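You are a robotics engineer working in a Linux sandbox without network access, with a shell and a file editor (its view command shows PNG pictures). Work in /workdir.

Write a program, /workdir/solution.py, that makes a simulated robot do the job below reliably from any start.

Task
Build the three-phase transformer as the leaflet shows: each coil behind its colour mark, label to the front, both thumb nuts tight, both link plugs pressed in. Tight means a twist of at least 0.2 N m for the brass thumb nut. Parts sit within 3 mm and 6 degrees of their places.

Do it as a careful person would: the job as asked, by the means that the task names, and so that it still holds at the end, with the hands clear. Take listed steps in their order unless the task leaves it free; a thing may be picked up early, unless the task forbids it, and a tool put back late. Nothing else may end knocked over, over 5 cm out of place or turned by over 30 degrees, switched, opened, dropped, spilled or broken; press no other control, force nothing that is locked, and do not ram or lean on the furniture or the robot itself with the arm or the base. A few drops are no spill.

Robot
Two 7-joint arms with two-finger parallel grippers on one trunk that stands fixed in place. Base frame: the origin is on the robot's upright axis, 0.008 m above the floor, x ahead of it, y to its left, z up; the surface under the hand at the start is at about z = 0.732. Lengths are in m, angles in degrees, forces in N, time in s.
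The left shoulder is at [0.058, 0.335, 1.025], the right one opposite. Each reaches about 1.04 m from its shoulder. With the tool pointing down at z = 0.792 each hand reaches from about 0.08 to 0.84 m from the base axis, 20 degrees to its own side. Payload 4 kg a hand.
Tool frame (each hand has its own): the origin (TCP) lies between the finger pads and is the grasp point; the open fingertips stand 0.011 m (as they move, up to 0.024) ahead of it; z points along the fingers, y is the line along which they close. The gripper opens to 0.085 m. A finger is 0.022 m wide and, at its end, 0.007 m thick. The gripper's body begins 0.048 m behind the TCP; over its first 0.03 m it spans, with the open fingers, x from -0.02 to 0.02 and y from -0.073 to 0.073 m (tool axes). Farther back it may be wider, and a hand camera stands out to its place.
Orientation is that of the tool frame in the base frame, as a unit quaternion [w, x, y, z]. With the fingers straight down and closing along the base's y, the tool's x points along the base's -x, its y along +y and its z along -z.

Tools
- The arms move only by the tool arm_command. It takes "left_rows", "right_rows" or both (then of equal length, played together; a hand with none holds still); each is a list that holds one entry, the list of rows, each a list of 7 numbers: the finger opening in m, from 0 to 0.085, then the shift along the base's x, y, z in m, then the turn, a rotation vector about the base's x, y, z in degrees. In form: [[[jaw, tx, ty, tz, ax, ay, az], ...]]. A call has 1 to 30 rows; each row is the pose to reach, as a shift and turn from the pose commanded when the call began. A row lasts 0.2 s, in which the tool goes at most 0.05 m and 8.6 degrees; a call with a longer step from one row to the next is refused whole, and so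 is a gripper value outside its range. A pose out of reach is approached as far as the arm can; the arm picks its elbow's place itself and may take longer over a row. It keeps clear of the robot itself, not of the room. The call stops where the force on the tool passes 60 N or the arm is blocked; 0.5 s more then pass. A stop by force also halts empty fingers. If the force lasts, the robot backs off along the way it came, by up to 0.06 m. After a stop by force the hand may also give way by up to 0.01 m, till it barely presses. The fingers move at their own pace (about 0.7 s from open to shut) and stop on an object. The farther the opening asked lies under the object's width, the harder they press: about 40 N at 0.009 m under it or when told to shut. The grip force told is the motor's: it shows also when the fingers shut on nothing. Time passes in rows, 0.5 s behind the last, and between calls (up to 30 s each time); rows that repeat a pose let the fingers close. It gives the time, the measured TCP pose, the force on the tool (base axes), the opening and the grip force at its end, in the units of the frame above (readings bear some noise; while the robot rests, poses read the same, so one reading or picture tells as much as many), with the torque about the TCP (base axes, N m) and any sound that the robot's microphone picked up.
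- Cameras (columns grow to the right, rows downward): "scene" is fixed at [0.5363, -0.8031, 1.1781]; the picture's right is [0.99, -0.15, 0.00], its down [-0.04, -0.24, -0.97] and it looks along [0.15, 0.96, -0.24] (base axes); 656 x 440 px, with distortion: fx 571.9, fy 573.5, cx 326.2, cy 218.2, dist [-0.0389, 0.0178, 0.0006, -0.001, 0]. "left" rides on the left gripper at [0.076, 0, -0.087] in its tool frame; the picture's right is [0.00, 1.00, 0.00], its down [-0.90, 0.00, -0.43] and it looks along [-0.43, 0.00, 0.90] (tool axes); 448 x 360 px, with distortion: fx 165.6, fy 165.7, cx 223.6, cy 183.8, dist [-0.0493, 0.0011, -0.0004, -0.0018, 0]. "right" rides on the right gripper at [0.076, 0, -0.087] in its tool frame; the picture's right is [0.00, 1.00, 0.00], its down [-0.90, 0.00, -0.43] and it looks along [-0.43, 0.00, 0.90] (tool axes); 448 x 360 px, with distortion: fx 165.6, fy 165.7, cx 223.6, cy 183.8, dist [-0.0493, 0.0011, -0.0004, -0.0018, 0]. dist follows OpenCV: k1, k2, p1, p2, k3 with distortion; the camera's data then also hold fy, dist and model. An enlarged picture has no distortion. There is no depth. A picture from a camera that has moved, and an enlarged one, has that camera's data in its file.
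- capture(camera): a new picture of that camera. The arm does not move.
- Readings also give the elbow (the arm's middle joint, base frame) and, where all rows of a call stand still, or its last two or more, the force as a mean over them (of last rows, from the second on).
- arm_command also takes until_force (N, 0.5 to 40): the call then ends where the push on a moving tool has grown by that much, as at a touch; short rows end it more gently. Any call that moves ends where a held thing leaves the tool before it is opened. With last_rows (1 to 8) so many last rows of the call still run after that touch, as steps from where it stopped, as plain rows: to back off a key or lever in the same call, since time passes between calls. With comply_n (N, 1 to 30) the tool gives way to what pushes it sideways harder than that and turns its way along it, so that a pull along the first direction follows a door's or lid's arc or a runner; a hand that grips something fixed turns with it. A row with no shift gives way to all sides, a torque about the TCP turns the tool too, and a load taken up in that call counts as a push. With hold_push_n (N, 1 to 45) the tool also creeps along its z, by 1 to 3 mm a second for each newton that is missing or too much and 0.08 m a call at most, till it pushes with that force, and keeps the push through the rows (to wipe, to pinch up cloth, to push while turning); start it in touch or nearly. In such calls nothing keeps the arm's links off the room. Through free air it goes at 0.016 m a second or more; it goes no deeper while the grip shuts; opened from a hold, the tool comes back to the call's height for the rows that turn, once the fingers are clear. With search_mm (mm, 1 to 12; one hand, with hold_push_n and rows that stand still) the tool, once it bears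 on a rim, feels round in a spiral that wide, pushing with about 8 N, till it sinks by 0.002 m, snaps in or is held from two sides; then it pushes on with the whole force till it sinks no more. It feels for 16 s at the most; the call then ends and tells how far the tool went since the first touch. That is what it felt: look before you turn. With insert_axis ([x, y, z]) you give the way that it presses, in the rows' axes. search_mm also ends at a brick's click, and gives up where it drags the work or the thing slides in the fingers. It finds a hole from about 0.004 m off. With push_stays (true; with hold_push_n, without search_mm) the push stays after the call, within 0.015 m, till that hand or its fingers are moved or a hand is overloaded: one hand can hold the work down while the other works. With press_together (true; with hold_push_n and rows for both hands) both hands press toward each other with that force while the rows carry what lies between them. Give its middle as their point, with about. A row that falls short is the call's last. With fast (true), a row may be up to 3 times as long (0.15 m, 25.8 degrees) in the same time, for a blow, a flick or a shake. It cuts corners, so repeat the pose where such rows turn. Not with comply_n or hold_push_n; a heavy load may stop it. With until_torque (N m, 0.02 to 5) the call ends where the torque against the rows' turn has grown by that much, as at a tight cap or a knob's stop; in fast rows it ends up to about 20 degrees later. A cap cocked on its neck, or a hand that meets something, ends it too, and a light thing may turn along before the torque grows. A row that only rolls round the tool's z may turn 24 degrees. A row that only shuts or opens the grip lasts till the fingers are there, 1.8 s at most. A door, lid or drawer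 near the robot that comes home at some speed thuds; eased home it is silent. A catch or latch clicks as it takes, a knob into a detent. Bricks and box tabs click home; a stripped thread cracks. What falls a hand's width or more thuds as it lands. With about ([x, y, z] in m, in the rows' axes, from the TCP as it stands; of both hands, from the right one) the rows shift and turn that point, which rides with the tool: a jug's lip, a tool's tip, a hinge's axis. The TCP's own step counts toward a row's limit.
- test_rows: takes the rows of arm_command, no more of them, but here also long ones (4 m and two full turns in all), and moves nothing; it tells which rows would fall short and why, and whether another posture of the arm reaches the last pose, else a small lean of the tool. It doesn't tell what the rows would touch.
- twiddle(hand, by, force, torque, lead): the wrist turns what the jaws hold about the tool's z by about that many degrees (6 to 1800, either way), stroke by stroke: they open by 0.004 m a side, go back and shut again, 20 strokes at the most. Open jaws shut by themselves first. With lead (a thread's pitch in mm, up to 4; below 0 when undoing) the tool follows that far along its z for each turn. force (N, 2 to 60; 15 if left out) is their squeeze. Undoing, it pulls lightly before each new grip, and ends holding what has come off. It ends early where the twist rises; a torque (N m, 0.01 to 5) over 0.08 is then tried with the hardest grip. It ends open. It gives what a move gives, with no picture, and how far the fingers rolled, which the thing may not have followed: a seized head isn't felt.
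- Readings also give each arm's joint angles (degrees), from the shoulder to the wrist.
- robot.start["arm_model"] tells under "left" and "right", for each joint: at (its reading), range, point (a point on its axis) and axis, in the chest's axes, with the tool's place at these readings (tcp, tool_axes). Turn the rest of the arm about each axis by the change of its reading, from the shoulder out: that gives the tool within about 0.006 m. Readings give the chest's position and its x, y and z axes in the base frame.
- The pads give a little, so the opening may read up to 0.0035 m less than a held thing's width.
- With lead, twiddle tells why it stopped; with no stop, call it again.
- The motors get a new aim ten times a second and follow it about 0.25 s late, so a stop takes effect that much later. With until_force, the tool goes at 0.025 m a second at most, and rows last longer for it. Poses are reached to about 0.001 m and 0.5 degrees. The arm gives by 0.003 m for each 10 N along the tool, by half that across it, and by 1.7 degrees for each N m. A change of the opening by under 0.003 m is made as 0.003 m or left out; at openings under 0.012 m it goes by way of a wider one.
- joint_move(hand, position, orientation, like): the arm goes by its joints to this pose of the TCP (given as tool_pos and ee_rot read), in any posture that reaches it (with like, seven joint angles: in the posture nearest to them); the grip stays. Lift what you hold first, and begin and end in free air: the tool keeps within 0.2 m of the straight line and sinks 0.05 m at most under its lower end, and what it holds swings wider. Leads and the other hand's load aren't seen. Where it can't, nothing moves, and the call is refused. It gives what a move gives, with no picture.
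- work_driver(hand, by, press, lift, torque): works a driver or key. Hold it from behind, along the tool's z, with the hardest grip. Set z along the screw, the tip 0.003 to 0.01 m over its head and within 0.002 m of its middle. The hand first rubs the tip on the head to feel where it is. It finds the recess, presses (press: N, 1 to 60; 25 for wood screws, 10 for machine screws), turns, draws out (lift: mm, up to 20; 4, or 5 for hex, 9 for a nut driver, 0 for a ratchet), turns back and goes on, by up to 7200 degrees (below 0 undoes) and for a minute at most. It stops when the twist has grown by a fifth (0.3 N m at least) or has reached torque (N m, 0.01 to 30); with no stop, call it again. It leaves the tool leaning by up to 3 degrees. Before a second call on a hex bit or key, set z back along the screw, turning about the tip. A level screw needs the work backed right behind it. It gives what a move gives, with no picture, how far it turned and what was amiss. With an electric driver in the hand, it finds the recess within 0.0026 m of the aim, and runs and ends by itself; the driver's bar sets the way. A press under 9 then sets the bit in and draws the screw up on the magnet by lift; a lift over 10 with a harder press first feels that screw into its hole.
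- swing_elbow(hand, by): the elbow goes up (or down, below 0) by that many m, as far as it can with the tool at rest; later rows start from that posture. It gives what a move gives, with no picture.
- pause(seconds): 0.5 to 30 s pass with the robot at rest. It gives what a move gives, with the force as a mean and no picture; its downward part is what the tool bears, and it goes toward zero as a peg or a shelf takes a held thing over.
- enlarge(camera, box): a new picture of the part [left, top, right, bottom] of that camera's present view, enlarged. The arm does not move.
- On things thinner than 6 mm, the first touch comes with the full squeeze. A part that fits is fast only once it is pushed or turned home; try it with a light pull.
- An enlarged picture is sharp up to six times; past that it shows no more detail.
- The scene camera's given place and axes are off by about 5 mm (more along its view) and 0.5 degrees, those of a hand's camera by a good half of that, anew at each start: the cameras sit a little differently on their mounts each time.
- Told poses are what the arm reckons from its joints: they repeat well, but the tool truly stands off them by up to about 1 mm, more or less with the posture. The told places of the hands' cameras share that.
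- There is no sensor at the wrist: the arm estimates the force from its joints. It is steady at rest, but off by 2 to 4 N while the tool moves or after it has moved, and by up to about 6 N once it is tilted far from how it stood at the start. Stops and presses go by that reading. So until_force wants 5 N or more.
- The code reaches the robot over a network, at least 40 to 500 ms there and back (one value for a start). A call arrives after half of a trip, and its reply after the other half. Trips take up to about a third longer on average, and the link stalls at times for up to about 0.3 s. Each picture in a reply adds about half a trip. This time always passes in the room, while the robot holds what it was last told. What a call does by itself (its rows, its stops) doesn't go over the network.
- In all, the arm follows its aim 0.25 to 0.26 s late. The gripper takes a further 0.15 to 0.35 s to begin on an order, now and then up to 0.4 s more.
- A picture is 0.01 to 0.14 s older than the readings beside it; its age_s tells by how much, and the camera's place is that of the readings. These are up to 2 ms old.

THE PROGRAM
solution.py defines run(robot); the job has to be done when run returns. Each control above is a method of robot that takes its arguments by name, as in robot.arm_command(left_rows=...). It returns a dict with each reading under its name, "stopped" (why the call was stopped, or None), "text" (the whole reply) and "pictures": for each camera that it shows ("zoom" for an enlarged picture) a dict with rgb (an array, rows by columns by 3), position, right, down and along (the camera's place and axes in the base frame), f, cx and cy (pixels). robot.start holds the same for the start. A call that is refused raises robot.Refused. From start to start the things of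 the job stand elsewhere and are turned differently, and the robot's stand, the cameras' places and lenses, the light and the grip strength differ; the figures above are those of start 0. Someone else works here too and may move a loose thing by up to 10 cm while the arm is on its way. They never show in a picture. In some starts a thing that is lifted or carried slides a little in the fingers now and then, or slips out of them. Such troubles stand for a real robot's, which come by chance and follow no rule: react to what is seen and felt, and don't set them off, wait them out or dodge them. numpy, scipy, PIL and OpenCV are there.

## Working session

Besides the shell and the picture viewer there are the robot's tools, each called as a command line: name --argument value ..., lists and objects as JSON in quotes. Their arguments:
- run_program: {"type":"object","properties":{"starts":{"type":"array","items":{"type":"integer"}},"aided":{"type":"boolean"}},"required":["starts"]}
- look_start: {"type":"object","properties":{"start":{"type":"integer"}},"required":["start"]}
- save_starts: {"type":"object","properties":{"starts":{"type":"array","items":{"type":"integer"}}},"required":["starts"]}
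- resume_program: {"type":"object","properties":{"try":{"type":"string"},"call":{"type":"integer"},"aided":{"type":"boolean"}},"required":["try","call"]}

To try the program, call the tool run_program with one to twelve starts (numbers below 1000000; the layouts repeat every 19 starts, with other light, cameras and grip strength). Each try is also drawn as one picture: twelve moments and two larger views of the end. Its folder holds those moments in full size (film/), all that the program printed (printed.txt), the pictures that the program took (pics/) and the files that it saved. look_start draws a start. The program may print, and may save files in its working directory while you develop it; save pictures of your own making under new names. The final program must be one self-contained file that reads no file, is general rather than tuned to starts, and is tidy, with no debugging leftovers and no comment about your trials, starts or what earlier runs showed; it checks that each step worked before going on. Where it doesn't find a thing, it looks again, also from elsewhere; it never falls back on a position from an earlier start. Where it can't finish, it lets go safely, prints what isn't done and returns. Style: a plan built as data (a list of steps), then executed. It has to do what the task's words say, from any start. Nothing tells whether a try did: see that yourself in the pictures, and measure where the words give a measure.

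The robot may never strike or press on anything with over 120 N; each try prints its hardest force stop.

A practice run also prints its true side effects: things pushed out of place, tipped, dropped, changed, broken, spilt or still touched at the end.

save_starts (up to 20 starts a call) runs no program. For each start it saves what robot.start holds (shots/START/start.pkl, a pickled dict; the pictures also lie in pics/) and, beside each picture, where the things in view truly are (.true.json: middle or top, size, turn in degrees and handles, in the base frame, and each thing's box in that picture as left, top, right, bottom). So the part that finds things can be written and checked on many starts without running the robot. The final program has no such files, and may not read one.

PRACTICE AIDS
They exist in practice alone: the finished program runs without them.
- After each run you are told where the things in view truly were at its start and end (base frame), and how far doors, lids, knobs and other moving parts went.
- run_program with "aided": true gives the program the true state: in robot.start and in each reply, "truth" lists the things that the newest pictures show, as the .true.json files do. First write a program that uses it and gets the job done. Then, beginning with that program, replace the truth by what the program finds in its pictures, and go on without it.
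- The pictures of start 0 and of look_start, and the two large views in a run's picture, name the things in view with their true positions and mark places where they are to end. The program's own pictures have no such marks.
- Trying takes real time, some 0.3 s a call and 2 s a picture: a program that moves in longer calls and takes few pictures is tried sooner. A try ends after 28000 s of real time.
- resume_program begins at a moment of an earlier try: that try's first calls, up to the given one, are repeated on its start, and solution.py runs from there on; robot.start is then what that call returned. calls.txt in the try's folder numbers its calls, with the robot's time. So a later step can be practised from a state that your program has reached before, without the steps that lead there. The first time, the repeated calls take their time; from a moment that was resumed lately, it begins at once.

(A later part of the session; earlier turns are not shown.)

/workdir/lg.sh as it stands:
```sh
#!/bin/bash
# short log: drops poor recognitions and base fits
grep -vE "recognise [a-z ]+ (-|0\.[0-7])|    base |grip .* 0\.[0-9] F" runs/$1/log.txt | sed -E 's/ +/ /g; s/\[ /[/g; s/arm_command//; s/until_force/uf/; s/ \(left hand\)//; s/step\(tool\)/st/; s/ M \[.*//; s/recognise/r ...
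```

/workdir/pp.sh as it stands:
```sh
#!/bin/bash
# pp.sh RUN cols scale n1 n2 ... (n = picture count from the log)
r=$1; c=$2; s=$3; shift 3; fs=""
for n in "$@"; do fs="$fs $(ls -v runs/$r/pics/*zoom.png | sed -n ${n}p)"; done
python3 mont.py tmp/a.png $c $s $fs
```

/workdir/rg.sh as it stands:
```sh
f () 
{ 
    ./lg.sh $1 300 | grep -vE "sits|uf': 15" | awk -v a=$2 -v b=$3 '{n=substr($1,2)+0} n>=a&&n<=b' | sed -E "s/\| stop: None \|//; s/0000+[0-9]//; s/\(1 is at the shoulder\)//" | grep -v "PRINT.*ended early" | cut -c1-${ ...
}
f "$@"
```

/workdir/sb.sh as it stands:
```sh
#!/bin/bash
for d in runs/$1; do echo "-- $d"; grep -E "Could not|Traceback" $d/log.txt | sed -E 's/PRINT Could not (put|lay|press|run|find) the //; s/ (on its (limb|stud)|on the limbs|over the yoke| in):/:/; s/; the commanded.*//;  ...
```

run_program --starts '[399,401,403,404,406,409,410,411,413,414,416,417]' --aided true

```text
start 399: the program ran to its end; ended at 1375 s after 499 calls; force stops 0; side effects: none; picture: runs/043_start399/film.png
truly, at the start (base frame, m): yellow coil middle [0.599, 0.533, 0.77], turned -66.0 degrees; green coil middle [0.759, 0.474, 0.77], turned -74.0 degrees; red coil middle [0.426, 0.387, 0.77], turned -92.0 degrees; iron yoke middle [0.537, 0.595, 0.756], turned 14.0 degrees; clamp bar middle [0.598, 0.712, 0.752], turned -168.0 degrees; brass thumb nut middle [0.736, 0.22, 0.752], turned -91.0 degrees; link plug middle [0.616, 0.154, 0.759], turned 113.0 degrees; brass thumb nut middle [0.698, 0.123, 0.752], turned -116.0 degrees; link plug middle [0.646, 0.167, 0.771], turned -78.0 degrees; transformer base middle [0.608, 0.348, 0.812], turned -78.0 degrees; green terminal block middle [0.612, 0.044, 0.759], turned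 -72.0 degrees; orange plug-in relay middle [0.625, -0.021, 0.765], turned -84.0 degrees; blue plug-in relay middle [0.639, -0.084, 0.765], turned -70.0 degrees
truly, at the end (base frame, m): yellow coil middle [0.614, 0.412, 0.808], turned -78.0 degrees; green coil middle [0.628, 0.351, 0.808], turned -78.0 degrees; red coil middle [0.641, 0.291, 0.808], turned -78.0 degrees; iron yoke middle [0.628, 0.351, 0.85], turned -78.0 degrees; clamp bar middle [0.628, 0.352, 0.86], turned 102.0 degrees; brass thumb nut middle [0.607, 0.447, 0.875], turned 49.0 degrees; link plug middle [0.564, 0.31, 0.782], turned 102.0 degrees; brass thumb nut middle [0.648, 0.257, 0.875], turned 4.0 degrees; link plug middle [0.553, 0.364, 0.781], turned -78.0 degrees; transformer base middle [0.608, 0.348, 0.812], turned -78.0 degrees
[499 p160 t1375] PRINT The transformer is built. | setbacks 1 real 1833

start 401: the program ran to its end; ended at 1173 s after 408 calls; force stops 0; side effects: none; picture: runs/043_start401/film.png
truly, at the start (base frame, m): yellow coil middle [0.639, 0.477, 0.766], turned 94.0 degrees; green coil middle [0.733, 0.428, 0.766], turned -131.0 degrees; red coil middle [0.549, 0.483, 0.766], turned -109.0 degrees; iron yoke middle [0.658, 0.592, 0.752], turned -33.0 degrees; clamp bar middle [0.73, 0.236, 0.748], turned -110.0 degrees; brass thumb nut middle [0.633, 0.072, 0.748], turned -95.0 degrees; link plug middle [0.535, 0.077, 0.767], turned -90.0 degrees; brass thumb nut middle [0.73, 0.045, 0.748], turned -76.0 degrees; link plug middle [0.585, 0.077, 0.767], turned -90.0 degrees; transformer base middle [0.586, 0.262, 0.808], turned -90.0 degrees; blue plug-in relay middle [0.523, -0.166, 0.761], turned -82.0 degrees; orange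 plug-in relay middle [0.595, -0.166, 0.761], turned -100.0 degrees; burnt coil middle [0.568, -0.823, 0.757], turned -82.0 degrees; fuse cartridge middle [0.668, -0.167, 0.765], turned -90.0 degrees
truly, at the end (base frame, m): yellow coil middle [0.608, 0.324, 0.804], turned -90.0 degrees; green coil middle [0.607, 0.262, 0.804], turned -91.0 degrees; red coil middle [0.607, 0.2, 0.804], turned -90.0 degrees; iron yoke middle [0.607, 0.261, 0.846], turned -90.0 degrees; clamp bar middle [0.607, 0.261, 0.856], turned 89.0 degrees; brass thumb nut middle [0.606, 0.165, 0.871], turned 81.0 degrees; link plug middle [0.537, 0.289, 0.777], turned 90.0 degrees; brass thumb nut middle [0.607, 0.359, 0.871], turned 61.0 degrees; link plug middle [0.536, 0.235, 0.777], turned -90.0 degrees; transformer base middle [0.586, 0.262, 0.808], turned -90.0 degrees
[408 p132 t1173] PRINT The transformer is built. | setbacks 1 real 1806

start 403: the program ran to its end; ended at 3879 s after 1334 calls; force stops 0; side effects: none; picture: runs/043_start403/film.png
truly, at the start (base frame, m): yellow coil middle [0.568, 0.449, 0.77], turned -78.0 degrees; green coil middle [0.648, 0.486, 0.77], turned -143.0 degrees; red coil middle [0.41, 0.31, 0.77], turned -75.0 degrees; iron yoke middle [0.511, 0.577, 0.756], turned -137.0 degrees; clamp bar middle [0.722, 0.287, 0.751], turned -90.0 degrees; brass thumb nut middle [0.753, 0.115, 0.752], turned -179.0 degrees; link plug middle [0.532, 0.07, 0.77], turned -84.0 degrees; brass thumb nut middle [0.641, 0.04, 0.752], turned -77.0 degrees; link plug middle [0.582, 0.075, 0.77], turned -84.0 degrees; green terminal block middle [0.534, -0.044, 0.759], turned -78.0 degrees; orange plug-in relay middle [0.542, -0.109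, 0.764], turned -90.0 degrees; transformer base middle [0.562, 0.259, 0.811], turned -84.0 degrees; orange terminal block middle [0.606, -0.036, 0.759], turned -91.0 degrees; blue plug-in relay middle [0.549, -0.173, 0.764], turned -76.0 degrees; blue plug-in relay middle [0.613, -0.101, 0.764], turned -79.0 degrees; orange plug-in relay middle [0.62, -0.165, 0.764], turned -94.0 degrees
truly, at the end (base frame, m): yellow coil middle [0.575, 0.324, 0.808], turned -84.0 degrees; green coil middle [0.582, 0.262, 0.808], turned -84.0 degrees; red coil middle [0.589, 0.199, 0.808], turned -84.0 degrees; iron yoke middle [0.582, 0.261, 0.85], turned 97.0 degrees; clamp bar middle [0.582, 0.261, 0.859], turned -83.0 degrees; brass thumb nut middle [0.753, 0.115, 0.752], turned -179.0 degrees; link plug middle [0.532, 0.07, 0.77], turned -84.0 degrees; brass thumb nut middle [0.571, 0.358, 0.876], turned 144.0 degrees; link plug middle [0.582, 0.075, 0.77], turned -84.0 degrees; transformer base middle [0.562, 0.259, 0.811], turned -84.0 degrees
e right thumb nut on its stud; run the right thumb nut down; tighten the right thumb nut; tighten the left thumb nut; make sure that the right thumb nut is still tight; make sure that the left thumb nut is still tight; find the plugs' holder; press the left link plug in; press the right link plug in | setbacks 12 real 5100

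start 404: the program ran to its end; ended at 1293 s after 432 calls; force stops 0; side effects: none; picture: runs/043_start404/film.png
truly, at the start (base frame, m): yellow coil middle [0.648, 0.367, 0.76], turned -102.0 degrees; green coil middle [0.764, 0.365, 0.76], turned -118.0 degrees; red coil middle [0.421, 0.316, 0.76], turned -52.0 degrees; iron yoke middle [0.788, 0.461, 0.746], turned -152.0 degrees; clamp bar middle [0.712, 0.201, 0.742], turned -92.0 degrees; brass thumb nut middle [0.686, 0.057, 0.742], turned -96.0 degrees; link plug middle [0.529, -0.013, 0.761], turned -92.0 degrees; brass thumb nut middle [0.684, -0.012, 0.742], turned -98.0 degrees; link plug middle [0.606, -0.008, 0.747], turned 54.0 degrees; blue plug-in relay middle [0.51, -0.255, 0.755], turned -84.0 degrees; orange plug-in relay middle [0.582, -0.258, 0.755], turned -102.0 degrees; transformer base middle [0.587, 0.17, 0.802], turned -92.0 degrees; fuse cartridge middle [0.655, -0.261, 0.759], turned -92.0 degrees
truly, at the end (base frame, m): yellow coil middle [0.608, 0.232, 0.798], turned -92.0 degrees; green coil middle [0.607, 0.169, 0.798], turned -92.0 degrees; red coil middle [0.604, 0.108, 0.798], turned -93.0 degrees; iron yoke middle [0.607, 0.169, 0.84], turned 88.0 degrees; clamp bar middle [0.607, 0.169, 0.85], turned -92.0 degrees; brass thumb nut middle [0.61, 0.266, 0.865], turned 76.0 degrees; link plug middle [0.538, 0.199, 0.771], turned 88.0 degrees; brass thumb nut middle [0.603, 0.073, 0.865], turned 103.0 degrees; link plug middle [0.536, 0.145, 0.771], turned 88.0 degrees; green practice plug middle [0.176, 0.651, 0.741], turned -2.0 degrees; blue plug-in relay middle [0.51, -0.255, 0.755], turned -84.0 degrees; orange plug-in relay middle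 [0.582, -0.258, 0.755], turned -102.0 degrees
[432 p138 t1292] PRINT The transformer is built. | setbacks 0 real 1727

start 406: the program ran to its end; ended at 1314 s after 470 calls; force stops 0; side effects: none; picture: runs/043_start406/film.png
truly, at the start (base frame, m): yellow coil middle [0.587, 0.477, 0.771], turned -91.0 degrees; green coil middle [0.721, 0.458, 0.771], turned -67.0 degrees; red coil middle [0.432, 0.358, 0.771], turned -94.0 degrees; iron yoke middle [0.746, 0.562, 0.757], turned -168.0 degrees; clamp bar middle [0.707, 0.229, 0.753], turned 99.0 degrees; brass thumb nut middle [0.661, 0.105, 0.753], turned -104.0 degrees; link plug middle [0.532, 0.072, 0.772], turned -85.0 degrees; brass thumb nut middle [0.742, 0.088, 0.753], turned -97.0 degrees; link plug middle [0.611, 0.073, 0.756], turned 1.0 degrees; transformer base middle [0.566, 0.261, 0.813], turned -85.0 degrees; green terminal block middle [0.532, -0.041, 0.76], turned -79.0 degrees; orange plug-in relay middle [0.538, -0.107, 0.766], turned -91.0 degrees; orange terminal block middle [0.604, -0.035, 0.76], turned -92.0 degrees; blue plug-in relay middle [0.543, -0.171, 0.766], turned -77.0 degrees; blue plug-in relay middle [0.609, -0.101, 0.766], turned -80.0 degrees
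truly, at the end (base frame, m): yellow coil middle [0.581, 0.325, 0.809], turned -85.0 degrees; green coil middle [0.586, 0.263, 0.809], turned -85.0 degrees; red coil middle [0.592, 0.2, 0.809], turned -85.0 degrees; iron yoke middle [0.587, 0.263, 0.851], turned 95.0 degrees; clamp bar middle [0.587, 0.262, 0.861], turned 95.0 degrees; brass thumb nut middle [0.577, 0.359, 0.876], turned 12.0 degrees; link plug middle [0.513, 0.284, 0.782], turned 95.0 degrees; brass thumb nut middle [0.594, 0.166, 0.876], turned -17.0 degrees; link plug middle [0.518, 0.229, 0.782], turned 95.0 degrees; transformer base middle [0.566, 0.261, 0.813], turned -85.0 degrees; green practice plug middle [0.098, 0.686, 0.751], turned 5.0 degrees
[470 p152 t1314] PRINT The transformer is built. | setbacks 0 real 2061

start 409: the program ran to its end; ended at 1782 s after 717 calls; force stops 0; side effects: none; picture: runs/043_start409/film.png
truly, at the start (base frame, m): yellow coil middle [0.76, 0.231, 0.776], turned -94.0 degrees; green coil middle [0.843, 0.172, 0.776], turned -106.0 degrees; red coil middle [0.522, 0.184, 0.776], turned -102.0 degrees; iron yoke middle [0.508, 0.043, 0.762], turned 113.0 degrees; clamp bar middle [0.834, 0.012, 0.757], turned -120.0 degrees; brass thumb nut middle [0.714, -0.1, 0.758], turned 178.0 degrees; link plug middle [0.589, -0.093, 0.776], turned -104.0 degrees; brass thumb nut middle [0.753, -0.148, 0.758], turned -76.0 degrees; link plug middle [0.672, -0.115, 0.758], turned -100.0 degrees; green terminal block middle [0.552, -0.2, 0.765], turned -98.0 degrees; orange plug-in relay middle [0.536, -0.264, 0.77], turned -110.0 degrees; orange terminal block middle [0.622, -0.217, 0.765], turned -111.0 degrees; blue plug-in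 relay middle [0.521, -0.326, 0.77], turned -96.0 degrees; blue plug-in relay middle [0.606, -0.282, 0.77], turned -99.0 degrees; transformer base middle [0.681, 0.075, 0.817], turned -104.0 degrees; orange plug-in relay middle [0.591, -0.344, 0.77], turned -114.0 degrees
truly, at the end (base frame, m): yellow coil middle [0.716, 0.131, 0.814], turned -104.0 degrees; green coil middle [0.701, 0.07, 0.814], turned -104.0 degrees; red coil middle [0.686, 0.009, 0.814], turned -104.0 degrees; iron yoke middle [0.702, 0.069, 0.856], turned 76.0 degrees; clamp bar middle [0.702, 0.07, 0.865], turned -104.0 degrees; brass thumb nut middle [0.678, -0.024, 0.881], turned -85.0 degrees; link plug middle [0.639, 0.113, 0.786], turned 76.0 degrees; brass thumb nut middle [0.724, 0.164, 0.881], turned -151.0 degrees; link plug middle [0.627, 0.06, 0.786], turned 76.0 degrees; green practice plug middle [0.376, 0.628, 0.756], turned -14.0 degrees; blue plug-in relay middle [0.521, -0.326, 0.77], turned -96.0 degrees; orange plug-in relay middle [0.591, -0.344, 0.77], turned -114.0 degrees; orange plug-in relay middle [0.536, -0.264, 0.77], turned -110.0 degrees; blue plug-in relay middle [0.606, -0.282, 0.77], turned -99.0 degrees; fuse cartridge middle [0.662, -0.361, 0.775], turned -104.0 degrees
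[717 p226 t1782] PRINT The transformer is built. | setbacks 3 real 2434

start 410: the program ran to its end; ended at 1456 s after 488 calls; force stops 0; side effects: none; picture: runs/043_start410/film.png
truly, at the start (base frame, m): yellow coil middle [0.56, 0.621, 0.774], turned -79.0 degrees; green coil middle [0.675, 0.613, 0.774], turned 135.0 degrees; red coil middle [0.374, 0.526, 0.774], turned -81.0 degrees; iron yoke middle [0.481, 0.761, 0.76], turned 158.0 degrees; clamp bar middle [0.723, 0.367, 0.755], turned -93.0 degrees; brass thumb nut middle [0.667, 0.257, 0.756], turned -171.0 degrees; link plug middle [0.587, 0.218, 0.762], turned -78.0 degrees; brass thumb nut middle [0.767, 0.223, 0.756], turned -48.0 degrees; link plug middle [0.611, 0.217, 0.774], turned -78.0 degrees; orange plug-in relay middle [0.589, 0.029, 0.768], turned -84.0 degrees; green terminal block middle [0.575, 0.094, 0.763], turned -72.0 degrees; transformer base middle [0.573, 0.398, 0.815], turned -78.0 degrees; blue plug-in relay middle [0.602, -0.034, 0.768], turned -70.0 degrees; blue plug-in relay middle [0.659, 0.044, 0.768], turned -73.0 degrees; orange terminal block middle [0.646, 0.108, 0.763], turned -85.0 degrees; orange plug-in relay middle [0.672, -0.019, 0.768], turned -88.0 degrees
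truly, at the end (base frame, m): yellow coil middle [0.58, 0.463, 0.812], turned -78.0 degrees; green coil middle [0.593, 0.402, 0.812], turned -78.0 degrees; red coil middle [0.606, 0.341, 0.812], turned -78.0 degrees; iron yoke middle [0.593, 0.401, 0.854], turned 102.0 degrees; clamp bar middle [0.593, 0.402, 0.863], turned 102.0 degrees; brass thumb nut middle [0.613, 0.307, 0.879], turned -122.0 degrees; link plug middle [0.529, 0.361, 0.785], turned 102.0 degrees; brass thumb nut middle [0.573, 0.497, 0.879], turned 94.0 degrees; link plug middle [0.519, 0.414, 0.784], turned 102.0 degrees; transformer base middle [0.573, 0.398, 0.815], turned -78.0 degrees
[488 p156 t1456] PRINT The transformer is built. | setbacks 2 real 2013

start 411: the program ran to its end; ended at 1219 s after 446 calls; force stops 0; side effects: none; picture: runs/043_start411/film.png
truly, at the start (base frame, m): yellow coil middle [0.631, 0.465, 0.771], turned -72.0 degrees; green coil middle [0.769, 0.428, 0.771], turned -27.0 degrees; red coil middle [0.513, 0.473, 0.771], turned -71.0 degrees; iron yoke middle [0.605, 0.586, 0.757], turned -146.0 degrees; clamp bar middle [0.819, 0.225, 0.752], turned -63.0 degrees; brass thumb nut middle [0.701, 0.106, 0.753], turned -86.0 degrees; link plug middle [0.6, 0.112, 0.771], turned -83.0 degrees; brass thumb nut middle [0.765, 0.075, 0.753], turned 153.0 degrees; link plug middle [0.649, 0.118, 0.771], turned -83.0 degrees; transformer base middle [0.628, 0.302, 0.812], turned -83.0 degrees
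truly, at the end (base frame, m): yellow coil middle [0.641, 0.365, 0.809], turned -83.0 degrees; green coil middle [0.648, 0.304, 0.809], turned -83.0 degrees; red coil middle [0.656, 0.243, 0.809], turned -83.0 degrees; iron yoke middle [0.648, 0.304, 0.851], turned 96.0 degrees; clamp bar middle [0.648, 0.305, 0.86], turned -84.0 degrees; brass thumb nut middle [0.636, 0.4, 0.876], turned 60.0 degrees; link plug middle [0.581, 0.269, 0.781], turned -83.0 degrees; brass thumb nut middle [0.659, 0.208, 0.876], turned -10.0 degrees; link plug middle [0.575, 0.322, 0.781], turned -83.0 degrees; green practice plug middle [0.147, 0.713, 0.751], turned 7.0 degrees; transformer base middle [0.628, 0.302, 0.812], turned -83.0 degrees
[446 p144 t1219] PRINT The transformer is built. | setbacks 2 real 1990

start 413: the program ran to its end; ended at 1123 s after 445 calls; force stops 0; side effects: none; picture: runs/043_start413/film.png
truly, at the start (base frame, m): yellow coil middle [0.614, 0.623, 0.765], turned -75.0 degrees; green coil middle [0.687, 0.645, 0.765], turned -158.0 degrees; red coil middle [0.49, 0.573, 0.765], turned 12.0 degrees; iron yoke middle [0.613, 0.795, 0.751], turned -31.0 degrees; clamp bar middle [0.776, 0.5, 0.747], turned 109.0 degrees; brass thumb nut middle [0.752, 0.343, 0.747], turned -132.0 degrees; link plug middle [0.625, 0.217, 0.754], turned 69.0 degrees; brass thumb nut middle [0.768, 0.231, 0.747], turned -71.0 degrees; link plug middle [0.658, 0.24, 0.766], turned -80.0 degrees; transformer base middle [0.627, 0.423, 0.807], turned -80.0 degrees
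truly, at the end (base frame, m): yellow coil middle [0.637, 0.488, 0.803], turned -80.0 degrees; green coil middle [0.647, 0.426, 0.803], turned -81.0 degrees; red coil middle [0.658, 0.365, 0.803], turned -81.0 degrees; iron yoke middle [0.647, 0.426, 0.845], turned -81.0 degrees; clamp bar middle [0.648, 0.427, 0.855], turned 99.0 degrees; brass thumb nut middle [0.631, 0.522, 0.87], turned 2.0 degrees; link plug middle [0.582, 0.388, 0.776], turned 100.0 degrees; brass thumb nut middle [0.663, 0.33, 0.87], turned 91.0 degrees; link plug middle [0.573, 0.441, 0.776], turned 100.0 degrees; transformer base middle [0.627, 0.423, 0.807], turned -80.0 degrees
[445 p145 t1122] PRINT The transformer is built. | setbacks 0 real 1592

start 414: the program ran to its end; ended at 1285 s after 457 calls; force stops 0; side effects: none; picture: runs/043_start414/film.png
truly, at the start (base frame, m): yellow coil middle [0.642, 0.484, 0.757], turned -72.0 degrees; green coil middle [0.782, 0.437, 0.757], turned -77.0 degrees; red coil middle [0.546, 0.469, 0.757], turned -20.0 degrees; iron yoke middle [0.443, 0.37, 0.743], turned 65.0 degrees; clamp bar middle [0.768, 0.227, 0.739], turned 85.0 degrees; brass thumb nut middle [0.674, 0.04, 0.739], turned 133.0 degrees; link plug middle [0.471, 0.104, 0.738], turned 26.0 degrees; brass thumb nut middle [0.757, 0.072, 0.739], turned -89.0 degrees; link plug middle [0.615, 0.063, 0.758], turned -89.0 degrees; blue plug-in relay middle [0.558, -0.181, 0.752], turned -81.0 degrees; transformer base middle [0.613, 0.248, 0.799], turned -89.0 degrees; orange plug-in relay middle [0.629, -0.18, 0.752], turned -99.0 degrees
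truly, at the end (base frame, m): yellow coil middle [0.634, 0.31, 0.795], turned -90.0 degrees; green coil middle [0.634, 0.248, 0.795], turned -89.0 degrees; red coil middle [0.635, 0.186, 0.795], turned -89.0 degrees; iron yoke middle [0.634, 0.248, 0.837], turned -90.0 degrees; clamp bar middle [0.634, 0.248, 0.847], turned 90.0 degrees; brass thumb nut middle [0.634, 0.151, 0.862], turned -64.0 degrees; link plug middle [0.564, 0.22, 0.768], turned 91.0 degrees; brass thumb nut middle [0.633, 0.345, 0.862], turned 42.0 degrees; link plug middle [0.563, 0.274, 0.768], turned -89.0 degrees; green practice plug middle [0.18, 0.708, 0.737], turned 1.0 degrees
[457 p149 t1285] PRINT The transformer is built. | setbacks 0 real 2013

start 416: the program ran to its end; ended at 1455 s after 513 calls; force stops 0; side effects: none; picture: runs/043_start416/film.png
truly, at the start (base frame, m): yellow coil middle [0.749, 0.332, 0.759], turned 164.0 degrees; green coil middle [0.86, 0.212, 0.759], turned -60.0 degrees; red coil middle [0.601, 0.32, 0.759], turned -144.0 degrees; iron yoke middle [0.731, 0.442, 0.745], turned 0.0 degrees; clamp bar middle [0.835, 0.021, 0.741], turned -99.0 degrees; brass thumb nut middle [0.723, -0.044, 0.741], turned -105.0 degrees; link plug middle [0.602, -0.045, 0.76], turned -101.0 degrees; brass thumb nut middle [0.746, -0.122, 0.741], turned -74.0 degrees; link plug middle [0.651, -0.055, 0.76], turned -101.0 degrees; green terminal block middle [0.572, -0.155, 0.748], turned -95.0 degrees; orange plug-in relay middle [0.559, -0.22, 0.754], turned -107.0 degrees; orange terminal block middle [0.642, -0.168, 0.748], turned -108.0 degrees; blue plug-in relay middle [0.63, -0.233, 0.754], turned -96.0 degrees; blue plug-in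 relay middle [0.548, -0.282, 0.754], turned -93.0 degrees; orange plug-in relay middle [0.618, -0.296, 0.754], turned -111.0 degrees; fuse cartridge middle [0.714, -0.183, 0.758], turned -101.0 degrees
truly, at the end (base frame, m): yellow coil middle [0.716, 0.184, 0.797], turned -101.0 degrees; green coil middle [0.705, 0.123, 0.797], turned -101.0 degrees; red coil middle [0.694, 0.062, 0.797], turned -100.0 degrees; iron yoke middle [0.705, 0.123, 0.839], turned -101.0 degrees; clamp bar middle [0.705, 0.123, 0.849], turned -101.0 degrees; brass thumb nut middle [0.687, 0.028, 0.864], turned 104.0 degrees; link plug middle [0.641, 0.163, 0.77], turned 79.0 degrees; brass thumb nut middle [0.723, 0.219, 0.864], turned 39.0 degrees; link plug middle [0.631, 0.11, 0.77], turned -101.0 degrees; green practice plug middle [0.349, 0.663, 0.74], turned -11.0 degrees; blue plug-in relay middle [0.548, -0.282, 0.754], turned -93.0 degrees; orange plug-in relay middle [0.618, -0.296, 0.754], turned -111.0 degrees
[513 p163 t1455] PRINT The transformer is built. | setbacks 0 real 2202

start 417: the program ran to its end; ended at 1221 s after 445 calls; force stops 0; side effects: none; picture: runs/043_start417/film.png
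truly, at the start (base frame, m): yellow coil middle [0.561, 0.427, 0.756], turned -95.0 degrees; green coil middle [0.742, 0.39, 0.756], turned -74.0 degrees; red coil middle [0.407, 0.281, 0.756], turned -84.0 degrees; iron yoke middle [0.682, 0.266, 0.742], turned 95.0 degrees; clamp bar middle [0.754, 0.228, 0.738], turned -79.0 degrees; brass thumb nut middle [0.625, 0.012, 0.738], turned -82.0 degrees; link plug middle [0.501, 0.028, 0.739], turned -87.0 degrees; brass thumb nut middle [0.697, 0.03, 0.738], turned -104.0 degrees; link plug middle [0.575, 0.038, 0.757], turned -85.0 degrees; green terminal block middle [0.525, -0.079, 0.745], turned -79.0 degrees; transformer base middle [0.56, 0.222, 0.798], turned -85.0 degrees; orange plug-in relay middle [0.53, -0.145, 0.751], turned -91.0 degrees; orange terminal block middle [0.596, -0.073, 0.745], turned -92.0 degrees; blue plug-in relay middle [0.536, -0.209, 0.751], turned -77.0 degrees; blue plug-in relay middle [0.602, -0.139, 0.751], turned -80.0 degrees; orange plug-in relay middle [0.607, -0.203, 0.751], turned -95.0 degrees
truly, at the end (base frame, m): yellow coil middle [0.574, 0.286, 0.794], turned -85.0 degrees; green coil middle [0.579, 0.224, 0.794], turned -85.0 degrees; red coil middle [0.585, 0.162, 0.794], turned -85.0 degrees; iron yoke middle [0.58, 0.224, 0.836], turned 95.0 degrees; clamp bar middle [0.58, 0.224, 0.846], turned -85.0 degrees; brass thumb nut middle [0.588, 0.127, 0.861], turned 145.0 degrees; link plug middle [0.512, 0.192, 0.767], turned 95.0 degrees; brass thumb nut middle [0.572, 0.321, 0.861], turned 121.0 degrees; link plug middle [0.508, 0.245, 0.767], turned -85.0 degrees; green practice plug middle [0.093, 0.65, 0.736], turned 5.0 degrees
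[445 p143 t1220] PRINT The transformer is built. | setbacks 2 real 1955
```

```bash
cd /workdir && ./sb.sh '043_*' 130; ./lg.sh 043_start403 170 | awk '/put the right thumb/{f=1} f' | head -40
```

```text
-- runs/043_start399
[47 p15] yellow coil: the yellow coil isn't seen under the fingers
-- runs/043_start401
[47 p15] yellow coil: the yellow coil isn't seen under the fingers
-- runs/043_start403
[347 p120] right nut: no loose nut is in sight
    x10
[1243 p405] right nut: the fingers missed the nut
[1329 p433] right nut: no loose nut is in sight
-- runs/043_start404
-- runs/043_start406
-- runs/043_start409
[79 p25] green coil: MEE (row 9 : the held thing left the tool
[408 p136] right nut: the nut isn't seen under the fingers
[670 p214] right plug in: no loose plug is in sight
-- runs/043_start410
[20 p6] transformer base: the transformer base isn't in sight
    x2
-- runs/043_start411
[389 p131] right plug in: MEE (row 8 : the held thing left the tool
    x2
-- runs/043_start413
-- runs/043_start414
-- runs/043_start416
-- runs/043_start417
[51 p15] yellow coil: MEE (row 8 : the held thing left the tool
[247 p84] right nut: MEE (row 5 : the held thing left the tool
```

```bash
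cd /workdir && ./rg.sh 043_start403 165 215 170 | head -30; echo ...; ./rg.sh 043_start403 225 350 150 | head -50
```

```text
[165 p58 t242] fol clamp bar 1.30 col 0.36 st [0.8 0.1 -0.6 0.3 -0.4 -0. ] err [-0.3 -0. -0.7] dyaw 0 tilt 1/1
[169 p61 t246] fol clamp bar 1.27 col 0.35 st [-0.3 -0.2 -0. -0.1 0.7 0.2] err [0. -0.1 -1.1] dyaw -0 tilt 1/1
[172 p62 t250]  {'uf': 8} | stop: row 7: TOUCH | [581.9 261.3 876.9] F [1.1, -0.5, -0.3]
[172 p62 t250] sink 8 gap -0.4 [1.1 -0.5 -0.3]
[175 p63 t253] fol clamp bar 1.93 col 0.95 st [-0.1 0.2 -0.2 -0.1 0.3 -0.1] err [-0.3 0.1 -0.4] dyaw -0 tilt 0/0
[175 p63 t253] ===== put the left nut on its stud
[181 p65 t259] nothing at [504.1 1.3 751.2]
[187 p67 t285] nothing at [526. 3.7 751.2]
[193 p69 t314] nothing at [543.9 5.7 751.2]
[211 p75 t355] survey
...
[226 p80 t410] fol nut 1.80 col 1.00 st [-0.3 0.4 -0.2 0.2 0.2 -0. ] err [-0.1 0.3 -0.8] dyaw -41 tilt 0/0
[229 p80 t417] grip 14.0 -> 25.6 36.9 F [1.1 0.5 -1. ]
[235 p82 t426] fol nut 1.73 col 0.89 st [0.1 -0. 0. -0.1 -0.1 -0. ] err [-0.2 -0.1 0.2] dyaw -41 tilt 0/0
[239 p85 t431] fol nut 1.71 col 0.88 st [0. -0. -0. 0.1 0.1 -0. ] err [0.5 0.1 -0.5] dyaw -41 tilt 0/0
[242 p86 t436]  {'uf': 8} | stop: row 5: TOUCH | [571. 357.9 901.2] F [-0.3, 0.9, 0.4]
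[242 p86 t436] sink 8 gap 0.1 [-0.3 0.9 0.4]
[245 p87 t439] fol nut 1.77 col 0.97 st [-0.1 0.2 -0. 0.1 0.1 -0. ] err [0.2 -0. -0.3] dyaw -41 tilt 0/0
[245 p87 t439] ===== run the left nut down
[248 p88 t445] fol nut 1.72 col 0.94 st [-0. 0.1 0.5 0.2 0.5 -0. ] err [0.2 -0.1 -0.8] dyaw -77 tilt 1/0
[249 p88 t447] nut gap 6.0
[250 p89 t447] fol nut 1.76 col 0.95 st [-0.2 -0.2 -0.2 0.3 0.5 -0. ] err [0. 0.1 -0.6] dyaw -77 tilt 1/0
[251 p89 t449] nut gap 6.1
[252 p89 t499] twiddle {'hand': 'left', 'by': 720.0, 'lead': 1.0}  {'fingers rolled': 720.0, 'strokes': 5} [570.6 357.9 898.8] F [1.5, 0.5, -1.3]
[253 p90 t499] fol nut 1.79 col 0.96 st [-0. -0.2 0.1 -0. 0.3 0. ] err [0.1 -0.1 -0.7] dyaw -78 tilt 0/0
[254 p90 t501] nut gap 4.0
[255 p90 t560] twiddle {'hand': 'left', 'by': 720.0, 'lead': 1.0}  {'fingers rolled': 720.0, 'strokes': 5} [570.6 357.6 896.9] F [1.2, -0.1, -0.2]
[256 p91 t560] fol nut 1.76 col 0.92 st [0.1 -0.2 -0.1 0.1 0.4 0. ] err [-0.1 -0.3 -0.6] dyaw -78 tilt 0/0
[257 p91 t563] nut gap 2.1
[258 p91 t593] twiddle {'hand': 'left', 'by': 293.78032258365835, 'lead': 1.0}  {'fingers rolled': 294.0, 'strokes': 3} [571. 358. 896.1] F [1.0, 0.5,
[259 p92 t593] fol nut 1.49 col 0.66 st [-0.2 -0.1 -0.2 -0.1 0.5 -0. ] err [0.1 -0.2 -0.3] dyaw -144 tilt 1/0
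[260 p92 t596] nut gap 1.5
[262 p92 t599] ===== put the right nut on its stud
[268 p94 t606] nothing at [502.1 1.1 751.2]
[274 p96 t638] nothing at [687.2 19.5 751.2]
[280 p98 t660] nothing at [667.4 17.3 751.2]
[298 p104 t704] survey
[305 p106 t714] nothing at [641.3 16.4 751.2]
[311 p108 t732] nothing at [623.4 14.5 751.2]
[317 p110 t754] rec nut 0.83 col 0.37 err [-21.8 -33.7 -30.4] dyaw -77 tilt 0/0
[317 p110 t754] nothing at [568.1 359.2 891.8]
[323 p112 t780] rec nut 0.98 col 0.68 err [-31.5 -33.5 -105.5] dyaw -147 tilt 180/0
[323 p112 t780] rec nut 1.09 col 0.61 err [-65.7 -30.2 -106.1] dyaw 135 tilt 98/0
[323 p112 t780] rec nut 0.98 col 0.70 err [-31.2 -34.1 -104.9] dyaw -133 tilt 0/0
[323 p112 t780] nothing at [546.1 321.2 765.4]
[329 p114 t808] nothing at [543.9 265.2 831.2]
[335 p116 t830] nothing at [753.1 115.3 751.2]
[341 p118 t843] nothing at [727. 23.9 751.2]
[347 p120 t862] nothing at [744.9 25.9 751.2]
[347 p120 t862] PRINT Could not put the right nut on its stud: no loose thumb nut is in sight
```

```bash
cd /workdir && sed -n '110,200p' src/45_parts.py; cat src/40_sight.py | sed -n '1,200p'
```

```text
def refine(views, shape, guess, slack, blockers):
    """An edge fit, with the sum of its colour match and its edge match."""
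    starts = [search_edges(views, shape, guess @ turn("z", phase), slack, blockers) for phase in shape.phases]
    frame, edges = best_fit(fit_edges(views, shape, start, slack / 2, blockers, (0.8, 0.5, 0.5)) for start in starts)
    if len(shape.phases) > 1:
        frame = frame @ turn("z", heading(guess[:3, 0] @ frame[:3, :3]))
    return frame, edges + colour_fit(views, shape, frame, blockers)


def follow(views, shape, guess, slack, blockers):
    """The pose of a part that is at or near the guess, and how well it matches."""
    def merit(fit):
        stray = norm(inv(slack) @ step_between(guess @ shift(*shape.middle), fit[0] @ shift(*shape.middle)))
        return fit[1] - 0.6 * colour_fit(views, shape, fit[0], blockers) - min(0.02 * stray, 0.15)

    starts = [guess] + climb(views, shape, [guess] * 6, 2 * slack, 2)
    fits = [refine(views, shape, start, slack, blockers) for start in starts]
    for spread in (2, 1):
        fits.append(refine(views, shape, max(fits, key=merit)[0], spread * slack, blockers))
    return max(fits, key=merit)


def settle(views, kind, guesses, level, blockers):
    """The best fit from these guesses; it counts against a pose if it floats or is sunk into something."""
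    def weighed(frame, match):
        points = apply(frame, kind.shape.edges[:, :3])
        gap = np.minimum(points[:, 2] - level, clearance(points, blockers)).min() / MM
        return frame, match - 0.15 * ramp(gap, 2.5, 4.5) - 0.3 * ramp(gap, 12, 20) - 0.5 * ramp(-gap, 2.5, 4.5)

    fit = best_fit(weighed(*refine(views, kind.shape, guess, leeway(3, 4), blockers)) for guess in guesses)
    if fit[1] < kind.least_match - 0.6:
        return fit
    guesses = [fit[0] @ move for move in [UPRIGHT] + kind.similar]
    fit = best_fit([fit] + [weighed(*refine(views, kind.shape, guess, leeway(3, 4), blockers)) for guess in guesses])
    slack = leeway((2, 2, 0.3), (0.02, 0.02, 3))
    flat = weighed(*follow(views, kind.shape, levelled(kind.shape, fit[0], level), slack, blockers))
    return flat if flat[1] > fit[1] - 0.1 else fit


def recognise(views, kind, spot, level, blockers):
    """The best pose of a part near the spot, and how well it matches."""
    shape, slender, guesses = kind.shape, kind.footprint[0] > 2 * kind.footprint[1], []
    wide = leeway(np.array([1, 1, 0.7]) * (3 + 80 * shape.radius), 9)
    slack = leeway((10, 4, 2), (1, 1, 3), spot) if slender else wide
    for way in kind.rests + kind.perches:
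        frames = [resting(shape, spot, turn("z", yaw) @ way) for yaw in range(0, 360, 180 if slender else 20)]
        guesses += climb(views, shape, frames, slack, 2)
    guesses.sort(key=lambda guess: -colour_fit(views, shape, guess))
    return settle(views, kind, guesses[:8], level, blockers)


def shows_sheets(view, yoke):
    """Whether the yoke's top shows the edges of its sheets, which lie 2 mm apart."""
    along, across = np.meshgrid(np.arange(-48, 48, 0.5), np.arange(-8, 8, 0.25))
    points = apply(yoke, np.dstack([along, across, np.full_like(along, 24)]) * MM)
    top = sample(np.float32(view.rgb).mean(2), view.project(points)).reshape(len(points), 8, -1).mean(2) + 1
    wave = np.hanning(len(top)) * np.exp(1j * np.pi * across[:, 0]) * 4 / len(top)
    return np.percentile(np.abs(wave @ (top / top.mean(0) - 1)), 70) > 0.009


def candidates(views, chart, kind, known, count):
    """Spots where a part of this kind may lie, each with its merit."""
    height = 1.3 * kind.shape.middle[2]
    image = chart.draw(views, kind.colours, height, known)
    if len(kind.colours) > 2:
        own = np.maximum(chart.draw(views, kind.colours[:1], height, known) + 0.8, 0)
        image = (image + 1) * ramp(cv2.blur(own, (45, 45)), 0, 0.025) - 1
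    return chart.spots(image, *kind.footprint, count)


def recognise_base(views, chart):
    """The base's pose from its yellow and red marks, or None."""
    marks = [[spot[:3, 3] for _, spot in chart.spots(chart.draw(views, [colour], 14 * MM), 0.041, 0.02, 8)]
             for colour in ("yellow", "red")]
    guesses = [pose((left + right) / 2) @ turn("z", heading(right - left)) @ shift(y=18 * MM)
               for left, right in itertools.product(*marks) if abs(norm(right - left) - 0.124) < 0.025]
    if not guesses:
        return None
    guess = climb(views, BASE, guesses, leeway(6, (0, 0, 3)))[0]
    frame, edges = fit_edges(views, BASE, guess, leeway(4, (0.01, 0.01, 2)), [], reaches=(4, 3))
    return frame if edges > 0.15 else None
# ---------------------------------------------------------------------------
# Pictures, and fitting shapes to them
# ---------------------------------------------------------------------------

MAT_TINT = np.array([0.70, 1.0, 0.81])


def camera_pose(picture):
    axes = np.column_stack([picture[name] for name in ("right", "down", "along")])
    return pose(picture["position"], Rotation.from_matrix(axes).as_matrix())


def sample(image, pixels):
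    """The image's values at an array of pixel positions, 0 outside it."""
    flat = pixels.reshape(-1, pixels.shape[-2], 2).astype(np.float32)
    return cv2.remap(image, flat, None, cv2.INTER_LINEAR).reshape(pixels.shape[:-1] + image.shape[2:])


def round_kernel(radius):
    return cv2.getStructuringElement(cv2.MORPH_ELLIPSE, (2 * int(round(radius)) + 1,) * 2)


def ramp(values, low, high):
    return np.clip((values - low) / (high - low), 0, 1)


def mat_tint(pictures):
    """The green mat's colour in these pictures, with its green channel as 1."""
    pixels = np.vstack([rgb[::4, ::4].reshape(-1, 3) for rgb in pictures]).astype(float)
    red, green, blue = pixels.T
    mat = pixels[(green > 1.12 * red) & (green > 1.02 * blue) & (green > 40) & (green < 248)]
    return np.median(mat / mat[:, 1:2], 0) if len(mat) else MAT_TINT


def classify(rgb, tint):
    """For each of COLOURS, how much each pixel looks like it (0 to 1)."""
    image = cv2.GaussianBlur(rgb.astype(np.float32), (0, 0), 0.8) * np.float32(MAT_TINT / tint / 255)
    hue, saturation, value = cv2.split(cv2.cvtColor(image, cv2.COLOR_RGB2HSV))

    def hued(middle, spread, least):
        return ramp(np.abs(wrap(hue - middle)), spread + 3, spread - 3) * ramp(saturation, 0.8 * least, 1.2 * least)

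    matlike = hued(145, 22, 0.17) * ramp(saturation, 0.46, 0.38)
    light = value / (np.median(value[matlike > 0.9]) if (matlike > 0.9).mean() > 0.03 else 0.65)
    grey, dark = ramp(saturation, 0.24, 0.14), ramp(light, 0.36, 0.24)
    glare = hued(150, 35, 0.06) * ramp(value, 0.9, 0.96)
    maps = {
        "mat": np.maximum(matlike * (1 - dark), glare),
        "red": hued(-2, 15, 0.33),
        "green": hued(133, 15, 0.3) * ramp(saturation, 0.35, 0.43),
        "yellow": hued(55, 13, 0.38),
        "blue": hued(215, 22, 0.28),
        "orange": np.maximum(hued(28, 15, 0.36), hued(38, 14, 0.2) * ramp(value, 0.9, 0.96)),
        "brass": np.maximum(hued(65, 33, 0.2), ramp(saturation, 0.2, 0.1) * ramp(light, 1.05, 1.3)),
        "iron": np.maximum(grey * ramp(light, 1.3, 1.05), dark),
        "white": grey * ramp(light, 0.55, 0.85),
        "pin": 0.4 * (1 - hued(28, 15, 0.36)) + 0.6 * grey,
        "hole": ramp(light, 0.85, 0.55),
    }
    maps["holder"] = np.maximum(maps["white"], 0.8 * maps["orange"])
    maps["glossy green"] = np.maximum(maps["green"], 0.65 * maps["mat"])
    return np.stack([maps[name] for name in COLOURS]).astype(np.float32)


class View:
    """An enlarged picture from the hand camera, with where the camera and the hand were."""

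    def __init__(self, eye, picture, opening):
        self.eye, self.rgb, self.focus = eye, picture["rgb"], picture["f"]
        self.centre = np.array([picture["cx"], picture["cy"]]) - 0.5
        self.size = np.array(self.rgb.shape[1::-1])
        self.told, self.opening, self.load = camera_pose(picture), opening, []
        self.tone = cv2.GaussianBlur(np.sqrt(self.rgb.astype(np.float32) / 255 + 0.02), (0, 0), 0.8)

    @property
    def camera(self):
        return self.told @ self.eye.correction

    @property
    def tool(self):
        return self.told @ inv(self.eye.mount)

    @property
    def hand(self):
        return placed(self.tool, gripper(self.opening)[:FINGER_BOXES]) + self.load

    def unblocked(self):
        return ~self.cover(self.hand, MM) & self.rgb.any(2)

    def evidence(self):
        """For each colour and pixel: from 1 (it is that colour) to -1 (it isn't), 0 behind the hand."""
        return (2 * classify(self.rgb, self.eye.tint) - 1) * self.unblocked

    def without(self, boxes):
        """The same view with these boxes blanked out."""
        view = copy.copy(self)
        view.evidence = self.evidence * ~self.cover(boxes, MM / 2)
        return view

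    def looks_like(self, *colours):
        return self.evidence[[COLOURS.index(colour) for colour in colours]].max(0)

    def project(self, points, camera=None):
        camera = self.camera if camera is None else camera
        local = (points - camera[:3, 3]) @ camera[:3, :3]
        return self.centre + self.focus * local[..., :2] / np.maximum(local[..., 2:], 0.005)

    def scale(self, point):
        """Pixels per metre at this point."""
        return self.focus / max((point - self.camera[:3, 3]) @ self.camera[:3, 2], 0.02)

    def shows(self, pixels, border=0):
        return ((pixels > border) & (pixels < self.size - 1 - border)).all(-1)

    def frames(self, boxes):
        """Whether the boxes are wholly in the picture."""
        return self.shows(self.project(corners(boxes))).all()

    def cover(self, boxes, margin=0.0):
        """The pixels that these boxes, grown by the margin, cover."""
        mask = np.zeros(self.rgb.shape[:2], np.uint8)
        for middle, half in boxes:
            pixels = np.clip(self.project(apply(middle, CUBE * (half + margin))), -9000, 9000)
            cv2.fillConvexPoly(mask, cv2.convexHull(np.round(pixels).astype(np.int32)), 1)
        return mask > 0


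class Match:
    """A shape's visible edge samples in one view, with the edges that the picture has across each of them."""

    def __init__(self, view, shape, frame, reach, blockers):
        eye = view.camera[:3, 3]
        edges = shape.outline(apply(inv(frame), eye))
        points = apply(frame, edges[:, :3])
        self.reach = float(np.clip(np.round(reach * view.scale(apply(frame, shape.middle))), 2, 25))
        seen = view.shows(view.project(points), self.reach + 3)
        seen &= ~hidden(eye, points, placed(frame, shape.solids), -0.25 * MM)
        seen &= ~hidden(eye, points, view.hand + blockers, 0.8 * MM)
        self.view, self.expected = view, int(seen.sum())
        self.points, self.normals, self.targets = np.zeros((0, 3)), np.zeros((0, 2)), np.zeros(0)
        self.strengths = None
        if self.expected:
            self.pair(frame, edges[seen])

    def pair(self, frame, edges):
        """Pairs each sample with the nearest clear edge."""
        pixels = self.view.project(apply(frame, edges[:, :3]))
        along = self.view.project(apply(frame, edges[:, :3] + 1e-4 * edges[:, 3:])) - pixels
        along /= norm(along, axis=1, keepdims=True) + 1e-12
        across = np.c_[-along[:, 1], along[:, 0]]
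        offsets = np.arange(-self.reach - 1, self.reach + 1.1, 0.5)
        scan = pixels[:, None] + offsets[:, None] * across[:, None]
        profile = np.mean([sample(self.view.tone, scan + k * along[:, None]) for k in range(-2, 3)], 0)
        slope = norm(profile[:, 2:] - profile[:, :-2], axis=2)
        before, here, after, offsets = slope[:, :-2], slope[:, 1:-1], slope[:, 2:], offsets[2:-2]
        strengths = (here >= np.maximum(before, after)) * here / (here + 0.03)
        merit = strengths * np.exp(-(offsets / self.reach) ** 2)
        best = np.arange(len(edges)), merit.argmax(1)
        curve = np.minimum(before[best] - 2 * here[best] + after[best], -1e-9)
        targets = (pixels * across).sum(1) + offsets[best[1]] + 0.25 * (before[best] - after[best]) / curve
        found = merit[best] > 0.22
        self.points, self.normals, self.targets = edges[found, :3], across[found], targets[found]
        self.strengths = strengths[found]

    def errors(self, frame, camera=None):
        return (self.view.project(apply(frame, self.points), camera) * self.normals).sum(1) - self.targets

    def residuals(self, frame):
        """The errors in pixels, with those of stray pairs damped."""
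        errors, soft = self.errors(frame), self.reach / 4
        return np.sign(errors) * soft * np.sqrt(np.log1p((errors / soft) ** 2))

    def support(self, offsets, blur):
        """For each row of offsets (pixels across the samples): how much edge the samples meet there."""
        table = cv2.GaussianBlur(self.strengths, (0, 1), 2 * blur) * 5 * blur
        rows = np.broadcast_to(np.arange(len(table), dtype=np.float32), offsets.shape)
        return cv2.remap(table, 2 * (offsets + self.reach), rows, cv2.INTER_LINEAR).sum(1)


def leeway(shifts, turns, frame=np.eye(4)):
    """How far a fit may stray: shifts in mm and turns in degrees, along and about the frame's axes."""
    sizes = np.r_[np.broadcast_to(shifts, 3) * MM, np.radians(np.broadcast_to(turns, 3))]
    return np.kron(np.eye(2), frame[:3, :3]) * sizes


def strayed(shape, frame, step):
    """The pose shifted, and turned about the shape's middle."""
    return nudged(frame @ shift(*shape.middle), step) @ shift(*-shape.middle)


def search_edges(views, shape, guess, slack, blockers):
    """The pose within the slack at which the most edge samples lie on edges, by a broad random search."""
    matches = [Match(view, shape, guess, 4 * MM, blockers) for view in views]
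    matches = [match for match in matches if len(match.points)]
    if not matches:
        return guess
    gains = [np.float32([match.errors(strayed(shape, guess, step)) - match.errors(guess) for step in slack.T])
             for match in matches]
```

```bash
cd /workdir && grep -E "^\[(335|223|217) " runs/043_start403/log.txt | cut -c1-170; ./pp.sh 043_start403 3 1 101 102 103 117 118 81 && sed -n '200,360p' src/40_sight.py | sed -n '/^def colour_fit/,$p'
```

```text
[217 p77 t363] recognise thumb nut 0.25 col 0.44 at [655.7  16.3 750.2] err [ 14.7 -23.7  -1.8] dyaw 84 tilt 98/0
[217 p77 t363] recognise thumb nut 0.36 col 0.38 at [679.5  18.5 753.2] err [ 38.5 -21.5   1.2] dyaw 83 tilt 98/0
[217 p77 t363] recognise thumb nut 0.34 col 0.35 at [741.6  25.4 753.3] err [-11.4 -89.6   1.3] dyaw -173 tilt 98/0
[217 p77 t363] recognise thumb nut 0.33 col 0.34 at [722.6  22.2 753.3] err [ 81.6 -17.8   1.3] dyaw -95 tilt 99/0
[217 p77 t363] nothing at [729.   24.1 751.2]
[223 p79 t377] recognise thumb nut 1.71 col 0.97 at [641.4  40.5 751. ] err [ 0.4  0.5 -1. ] dyaw -131 tilt 0/0
[223 p79 t377] recognise thumb nut 0.28 col 0.39 at [625.6  12.4 752.8] err [-15.4 -27.6   0.8] dyaw 84 tilt 98/0
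[223 p79 t377] recognise thumb nut 0.28 col 0.35 at [710.2  20.7 753.1] err [ 69.2 -19.3   1.1] dyaw 86 tilt 99/0
[223 p79 t377] recognise thumb nut 0.51 col 0.27 at [736.8  24.8 760.4] err [-16.2 -90.2   8.4] dyaw -176 tilt 99/0
[223 p79 t377] recognise thumb nut 0.28 col 0.39 at [631.7  13.1 752.8] err [ -9.3 -26.9   0.8] dyaw -99 tilt 98/0
[223 p79 t377] recognise thumb nut 0.31 col 0.38 at [646.2  14.7 752.9] err [  5.2 -25.3   0.9] dyaw 84 tilt 98/0
[223 p79 t377] recognise thumb nut 0.28 col 0.39 at [625.6  12.4 752.8] err [-15.4 -27.6   0.8] dyaw 84 tilt 98/0
[223 p79 t377] recognise thumb nut 0.28 col 0.35 at [710.2  20.7 753.1] err [ 69.2 -19.3   1.1] dyaw 86 tilt 99/0
[223 p79 t377] recognise thumb nut 0.51 col 0.27 at [736.8  24.8 760.4] err [-16.2 -90.2   8.4] dyaw -176 tilt 99/0
[223 p79 t377] recognise thumb nut 0.30 col 0.37 at [655.3  15.7 753. ] err [ 14.3 -24.3   1. ] dyaw 85 tilt 98/0
[223 p79 t377] leg left last tips [-0.  -0.   4.5] w 0.026000000000000002 | pick lean 0 roll -1 tipped 90 | put lean 0 roll 124 3.1s
[335 p116 t830] recognise thumb nut 0.66 col -0.07 at [753.8 114.9 751.4] err [ 0.8 -0.1 -0.6] dyaw 3 tilt 0/0
[335 p116 t830] nothing at [753.1 115.3 751.2]
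def colour_fit(views, shape, frame, blockers=()):
    """How well the colours match at this pose, from -1 to 1."""
    score, whole = colour_score(views, shape, frame[None, :3, :3], apply(frame, shape.middle)[None], 1, blockers)
    return float(score[0] / whole[0])


def climb(views, shape, frames, slack, keep=1, rounds=14):
    """Improves many poses by random steps, dropping the worse ones; returns the best few."""
    random, tries = np.random.default_rng(0), 10
    axes = np.array([frame[:3, :3] for frame in frames])
    middles = np.array([apply(frame, shape.middle) for frame in frames])
    for count in range(rounds):
        tries = min(max(tries, 240 // len(axes)), 60)
        steps = random.normal(size=(len(axes), tries, 6)) * 0.12 ** (count / rounds)
        steps *= random.random(steps.shape) < 0.6
        steps[:, 0] = 0
        steps = steps.reshape(-1, 6) @ slack.T
        axes = Rotation.from_rotvec(steps[:, 3:]).as_matrix() @ np.repeat(axes, tries, 0)
        middles = np.repeat(middles, tries, 0) + steps[:, :3]
        scores = colour_score(views, shape, axes, middles, 5 if len(axes) > 400 else 1)[0].reshape(-1, tries)
        order = np.argsort(-scores.max(1))[:max(keep, int(0.55 * len(scores)))]
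        best = order * tries + scores.argmax(1)[order]
        axes, middles = axes[best], middles[best]
    return [pose(middle, turned) @ shift(*-shape.middle) for turned, middle in zip(axes, middles)]


class Chart:
    """A level grid over a part of the bench, onto which views are drawn."""

    CELL = 2 * MM

    def __init__(self, frame, x_range, y_range):
        x, y = np.meshgrid(np.arange(*x_range, self.CELL), np.arange(*y_range, self.CELL))
        self.frame, self.points = frame, apply(frame, np.stack([x, y, 0 * x], -1))

    def draw(self, views, colours, height=0.0, known=()):
        """The mean evidence for any of the colours at this height; known things count against."""
        total, seen = 0, 0
        for view in views:
            pixels = view.project(self.points + height * UP)
            weight = np.where(view.cover(known, MM), np.float32(-0.1), np.float32(1))
            total += sample(np.where(weight < 0, weight, view.looks_like(*colours)), pixels)
            seen += sample(np.abs(weight) * view.unblocked, pixels)
        return ((total - 0.05) / (seen + 0.05)).astype(np.float32)

    def spots(self, image, length, width, count):
        """The best places for a patch of this size that stands out from its surroundings."""
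        reach = int((length / 2 + 0.015) / self.CELL)
        x, y = np.meshgrid(*[np.arange(-reach, reach + 1) * self.CELL] * 2)
        angles = np.arange(0, 180, 6) if length > 2 * width else [0]
        responses = []
        for angle in np.radians(angles):
            along, across = x * np.cos(angle) + y * np.sin(angle), y * np.cos(angle) - x * np.sin(angle)
            outside = np.hypot(np.maximum(np.abs(along) - (length - width) / 2, 0), across) - width / 2
            core, rim = outside < 0, np.abs(outside - 0.009) < 0.004
            kernel = np.float32(0.6 * core / core.sum() - 0.4 * rim / rim.sum())
            responses.append(cv2.filter2D(image, -1, kernel, borderType=cv2.BORDER_REPLICATE))
        best, turns, found = np.max(responses, 0), np.argmax(responses, 0), []
        while len(found) < count and best.max() > 0.15:
            cell = np.unravel_index(best.argmax(), best.shape)
            spot = pose(self.points[cell], self.frame[:3, :3]) @ turn("z", angles[turns[cell]])
            found.append((best[cell], spot))
            near = np.abs(apply(inv(spot), self.points)[..., :2]) < (0.7 * length, 0.7 * width)
            best[near.all(-1)] = 0
        return found
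```

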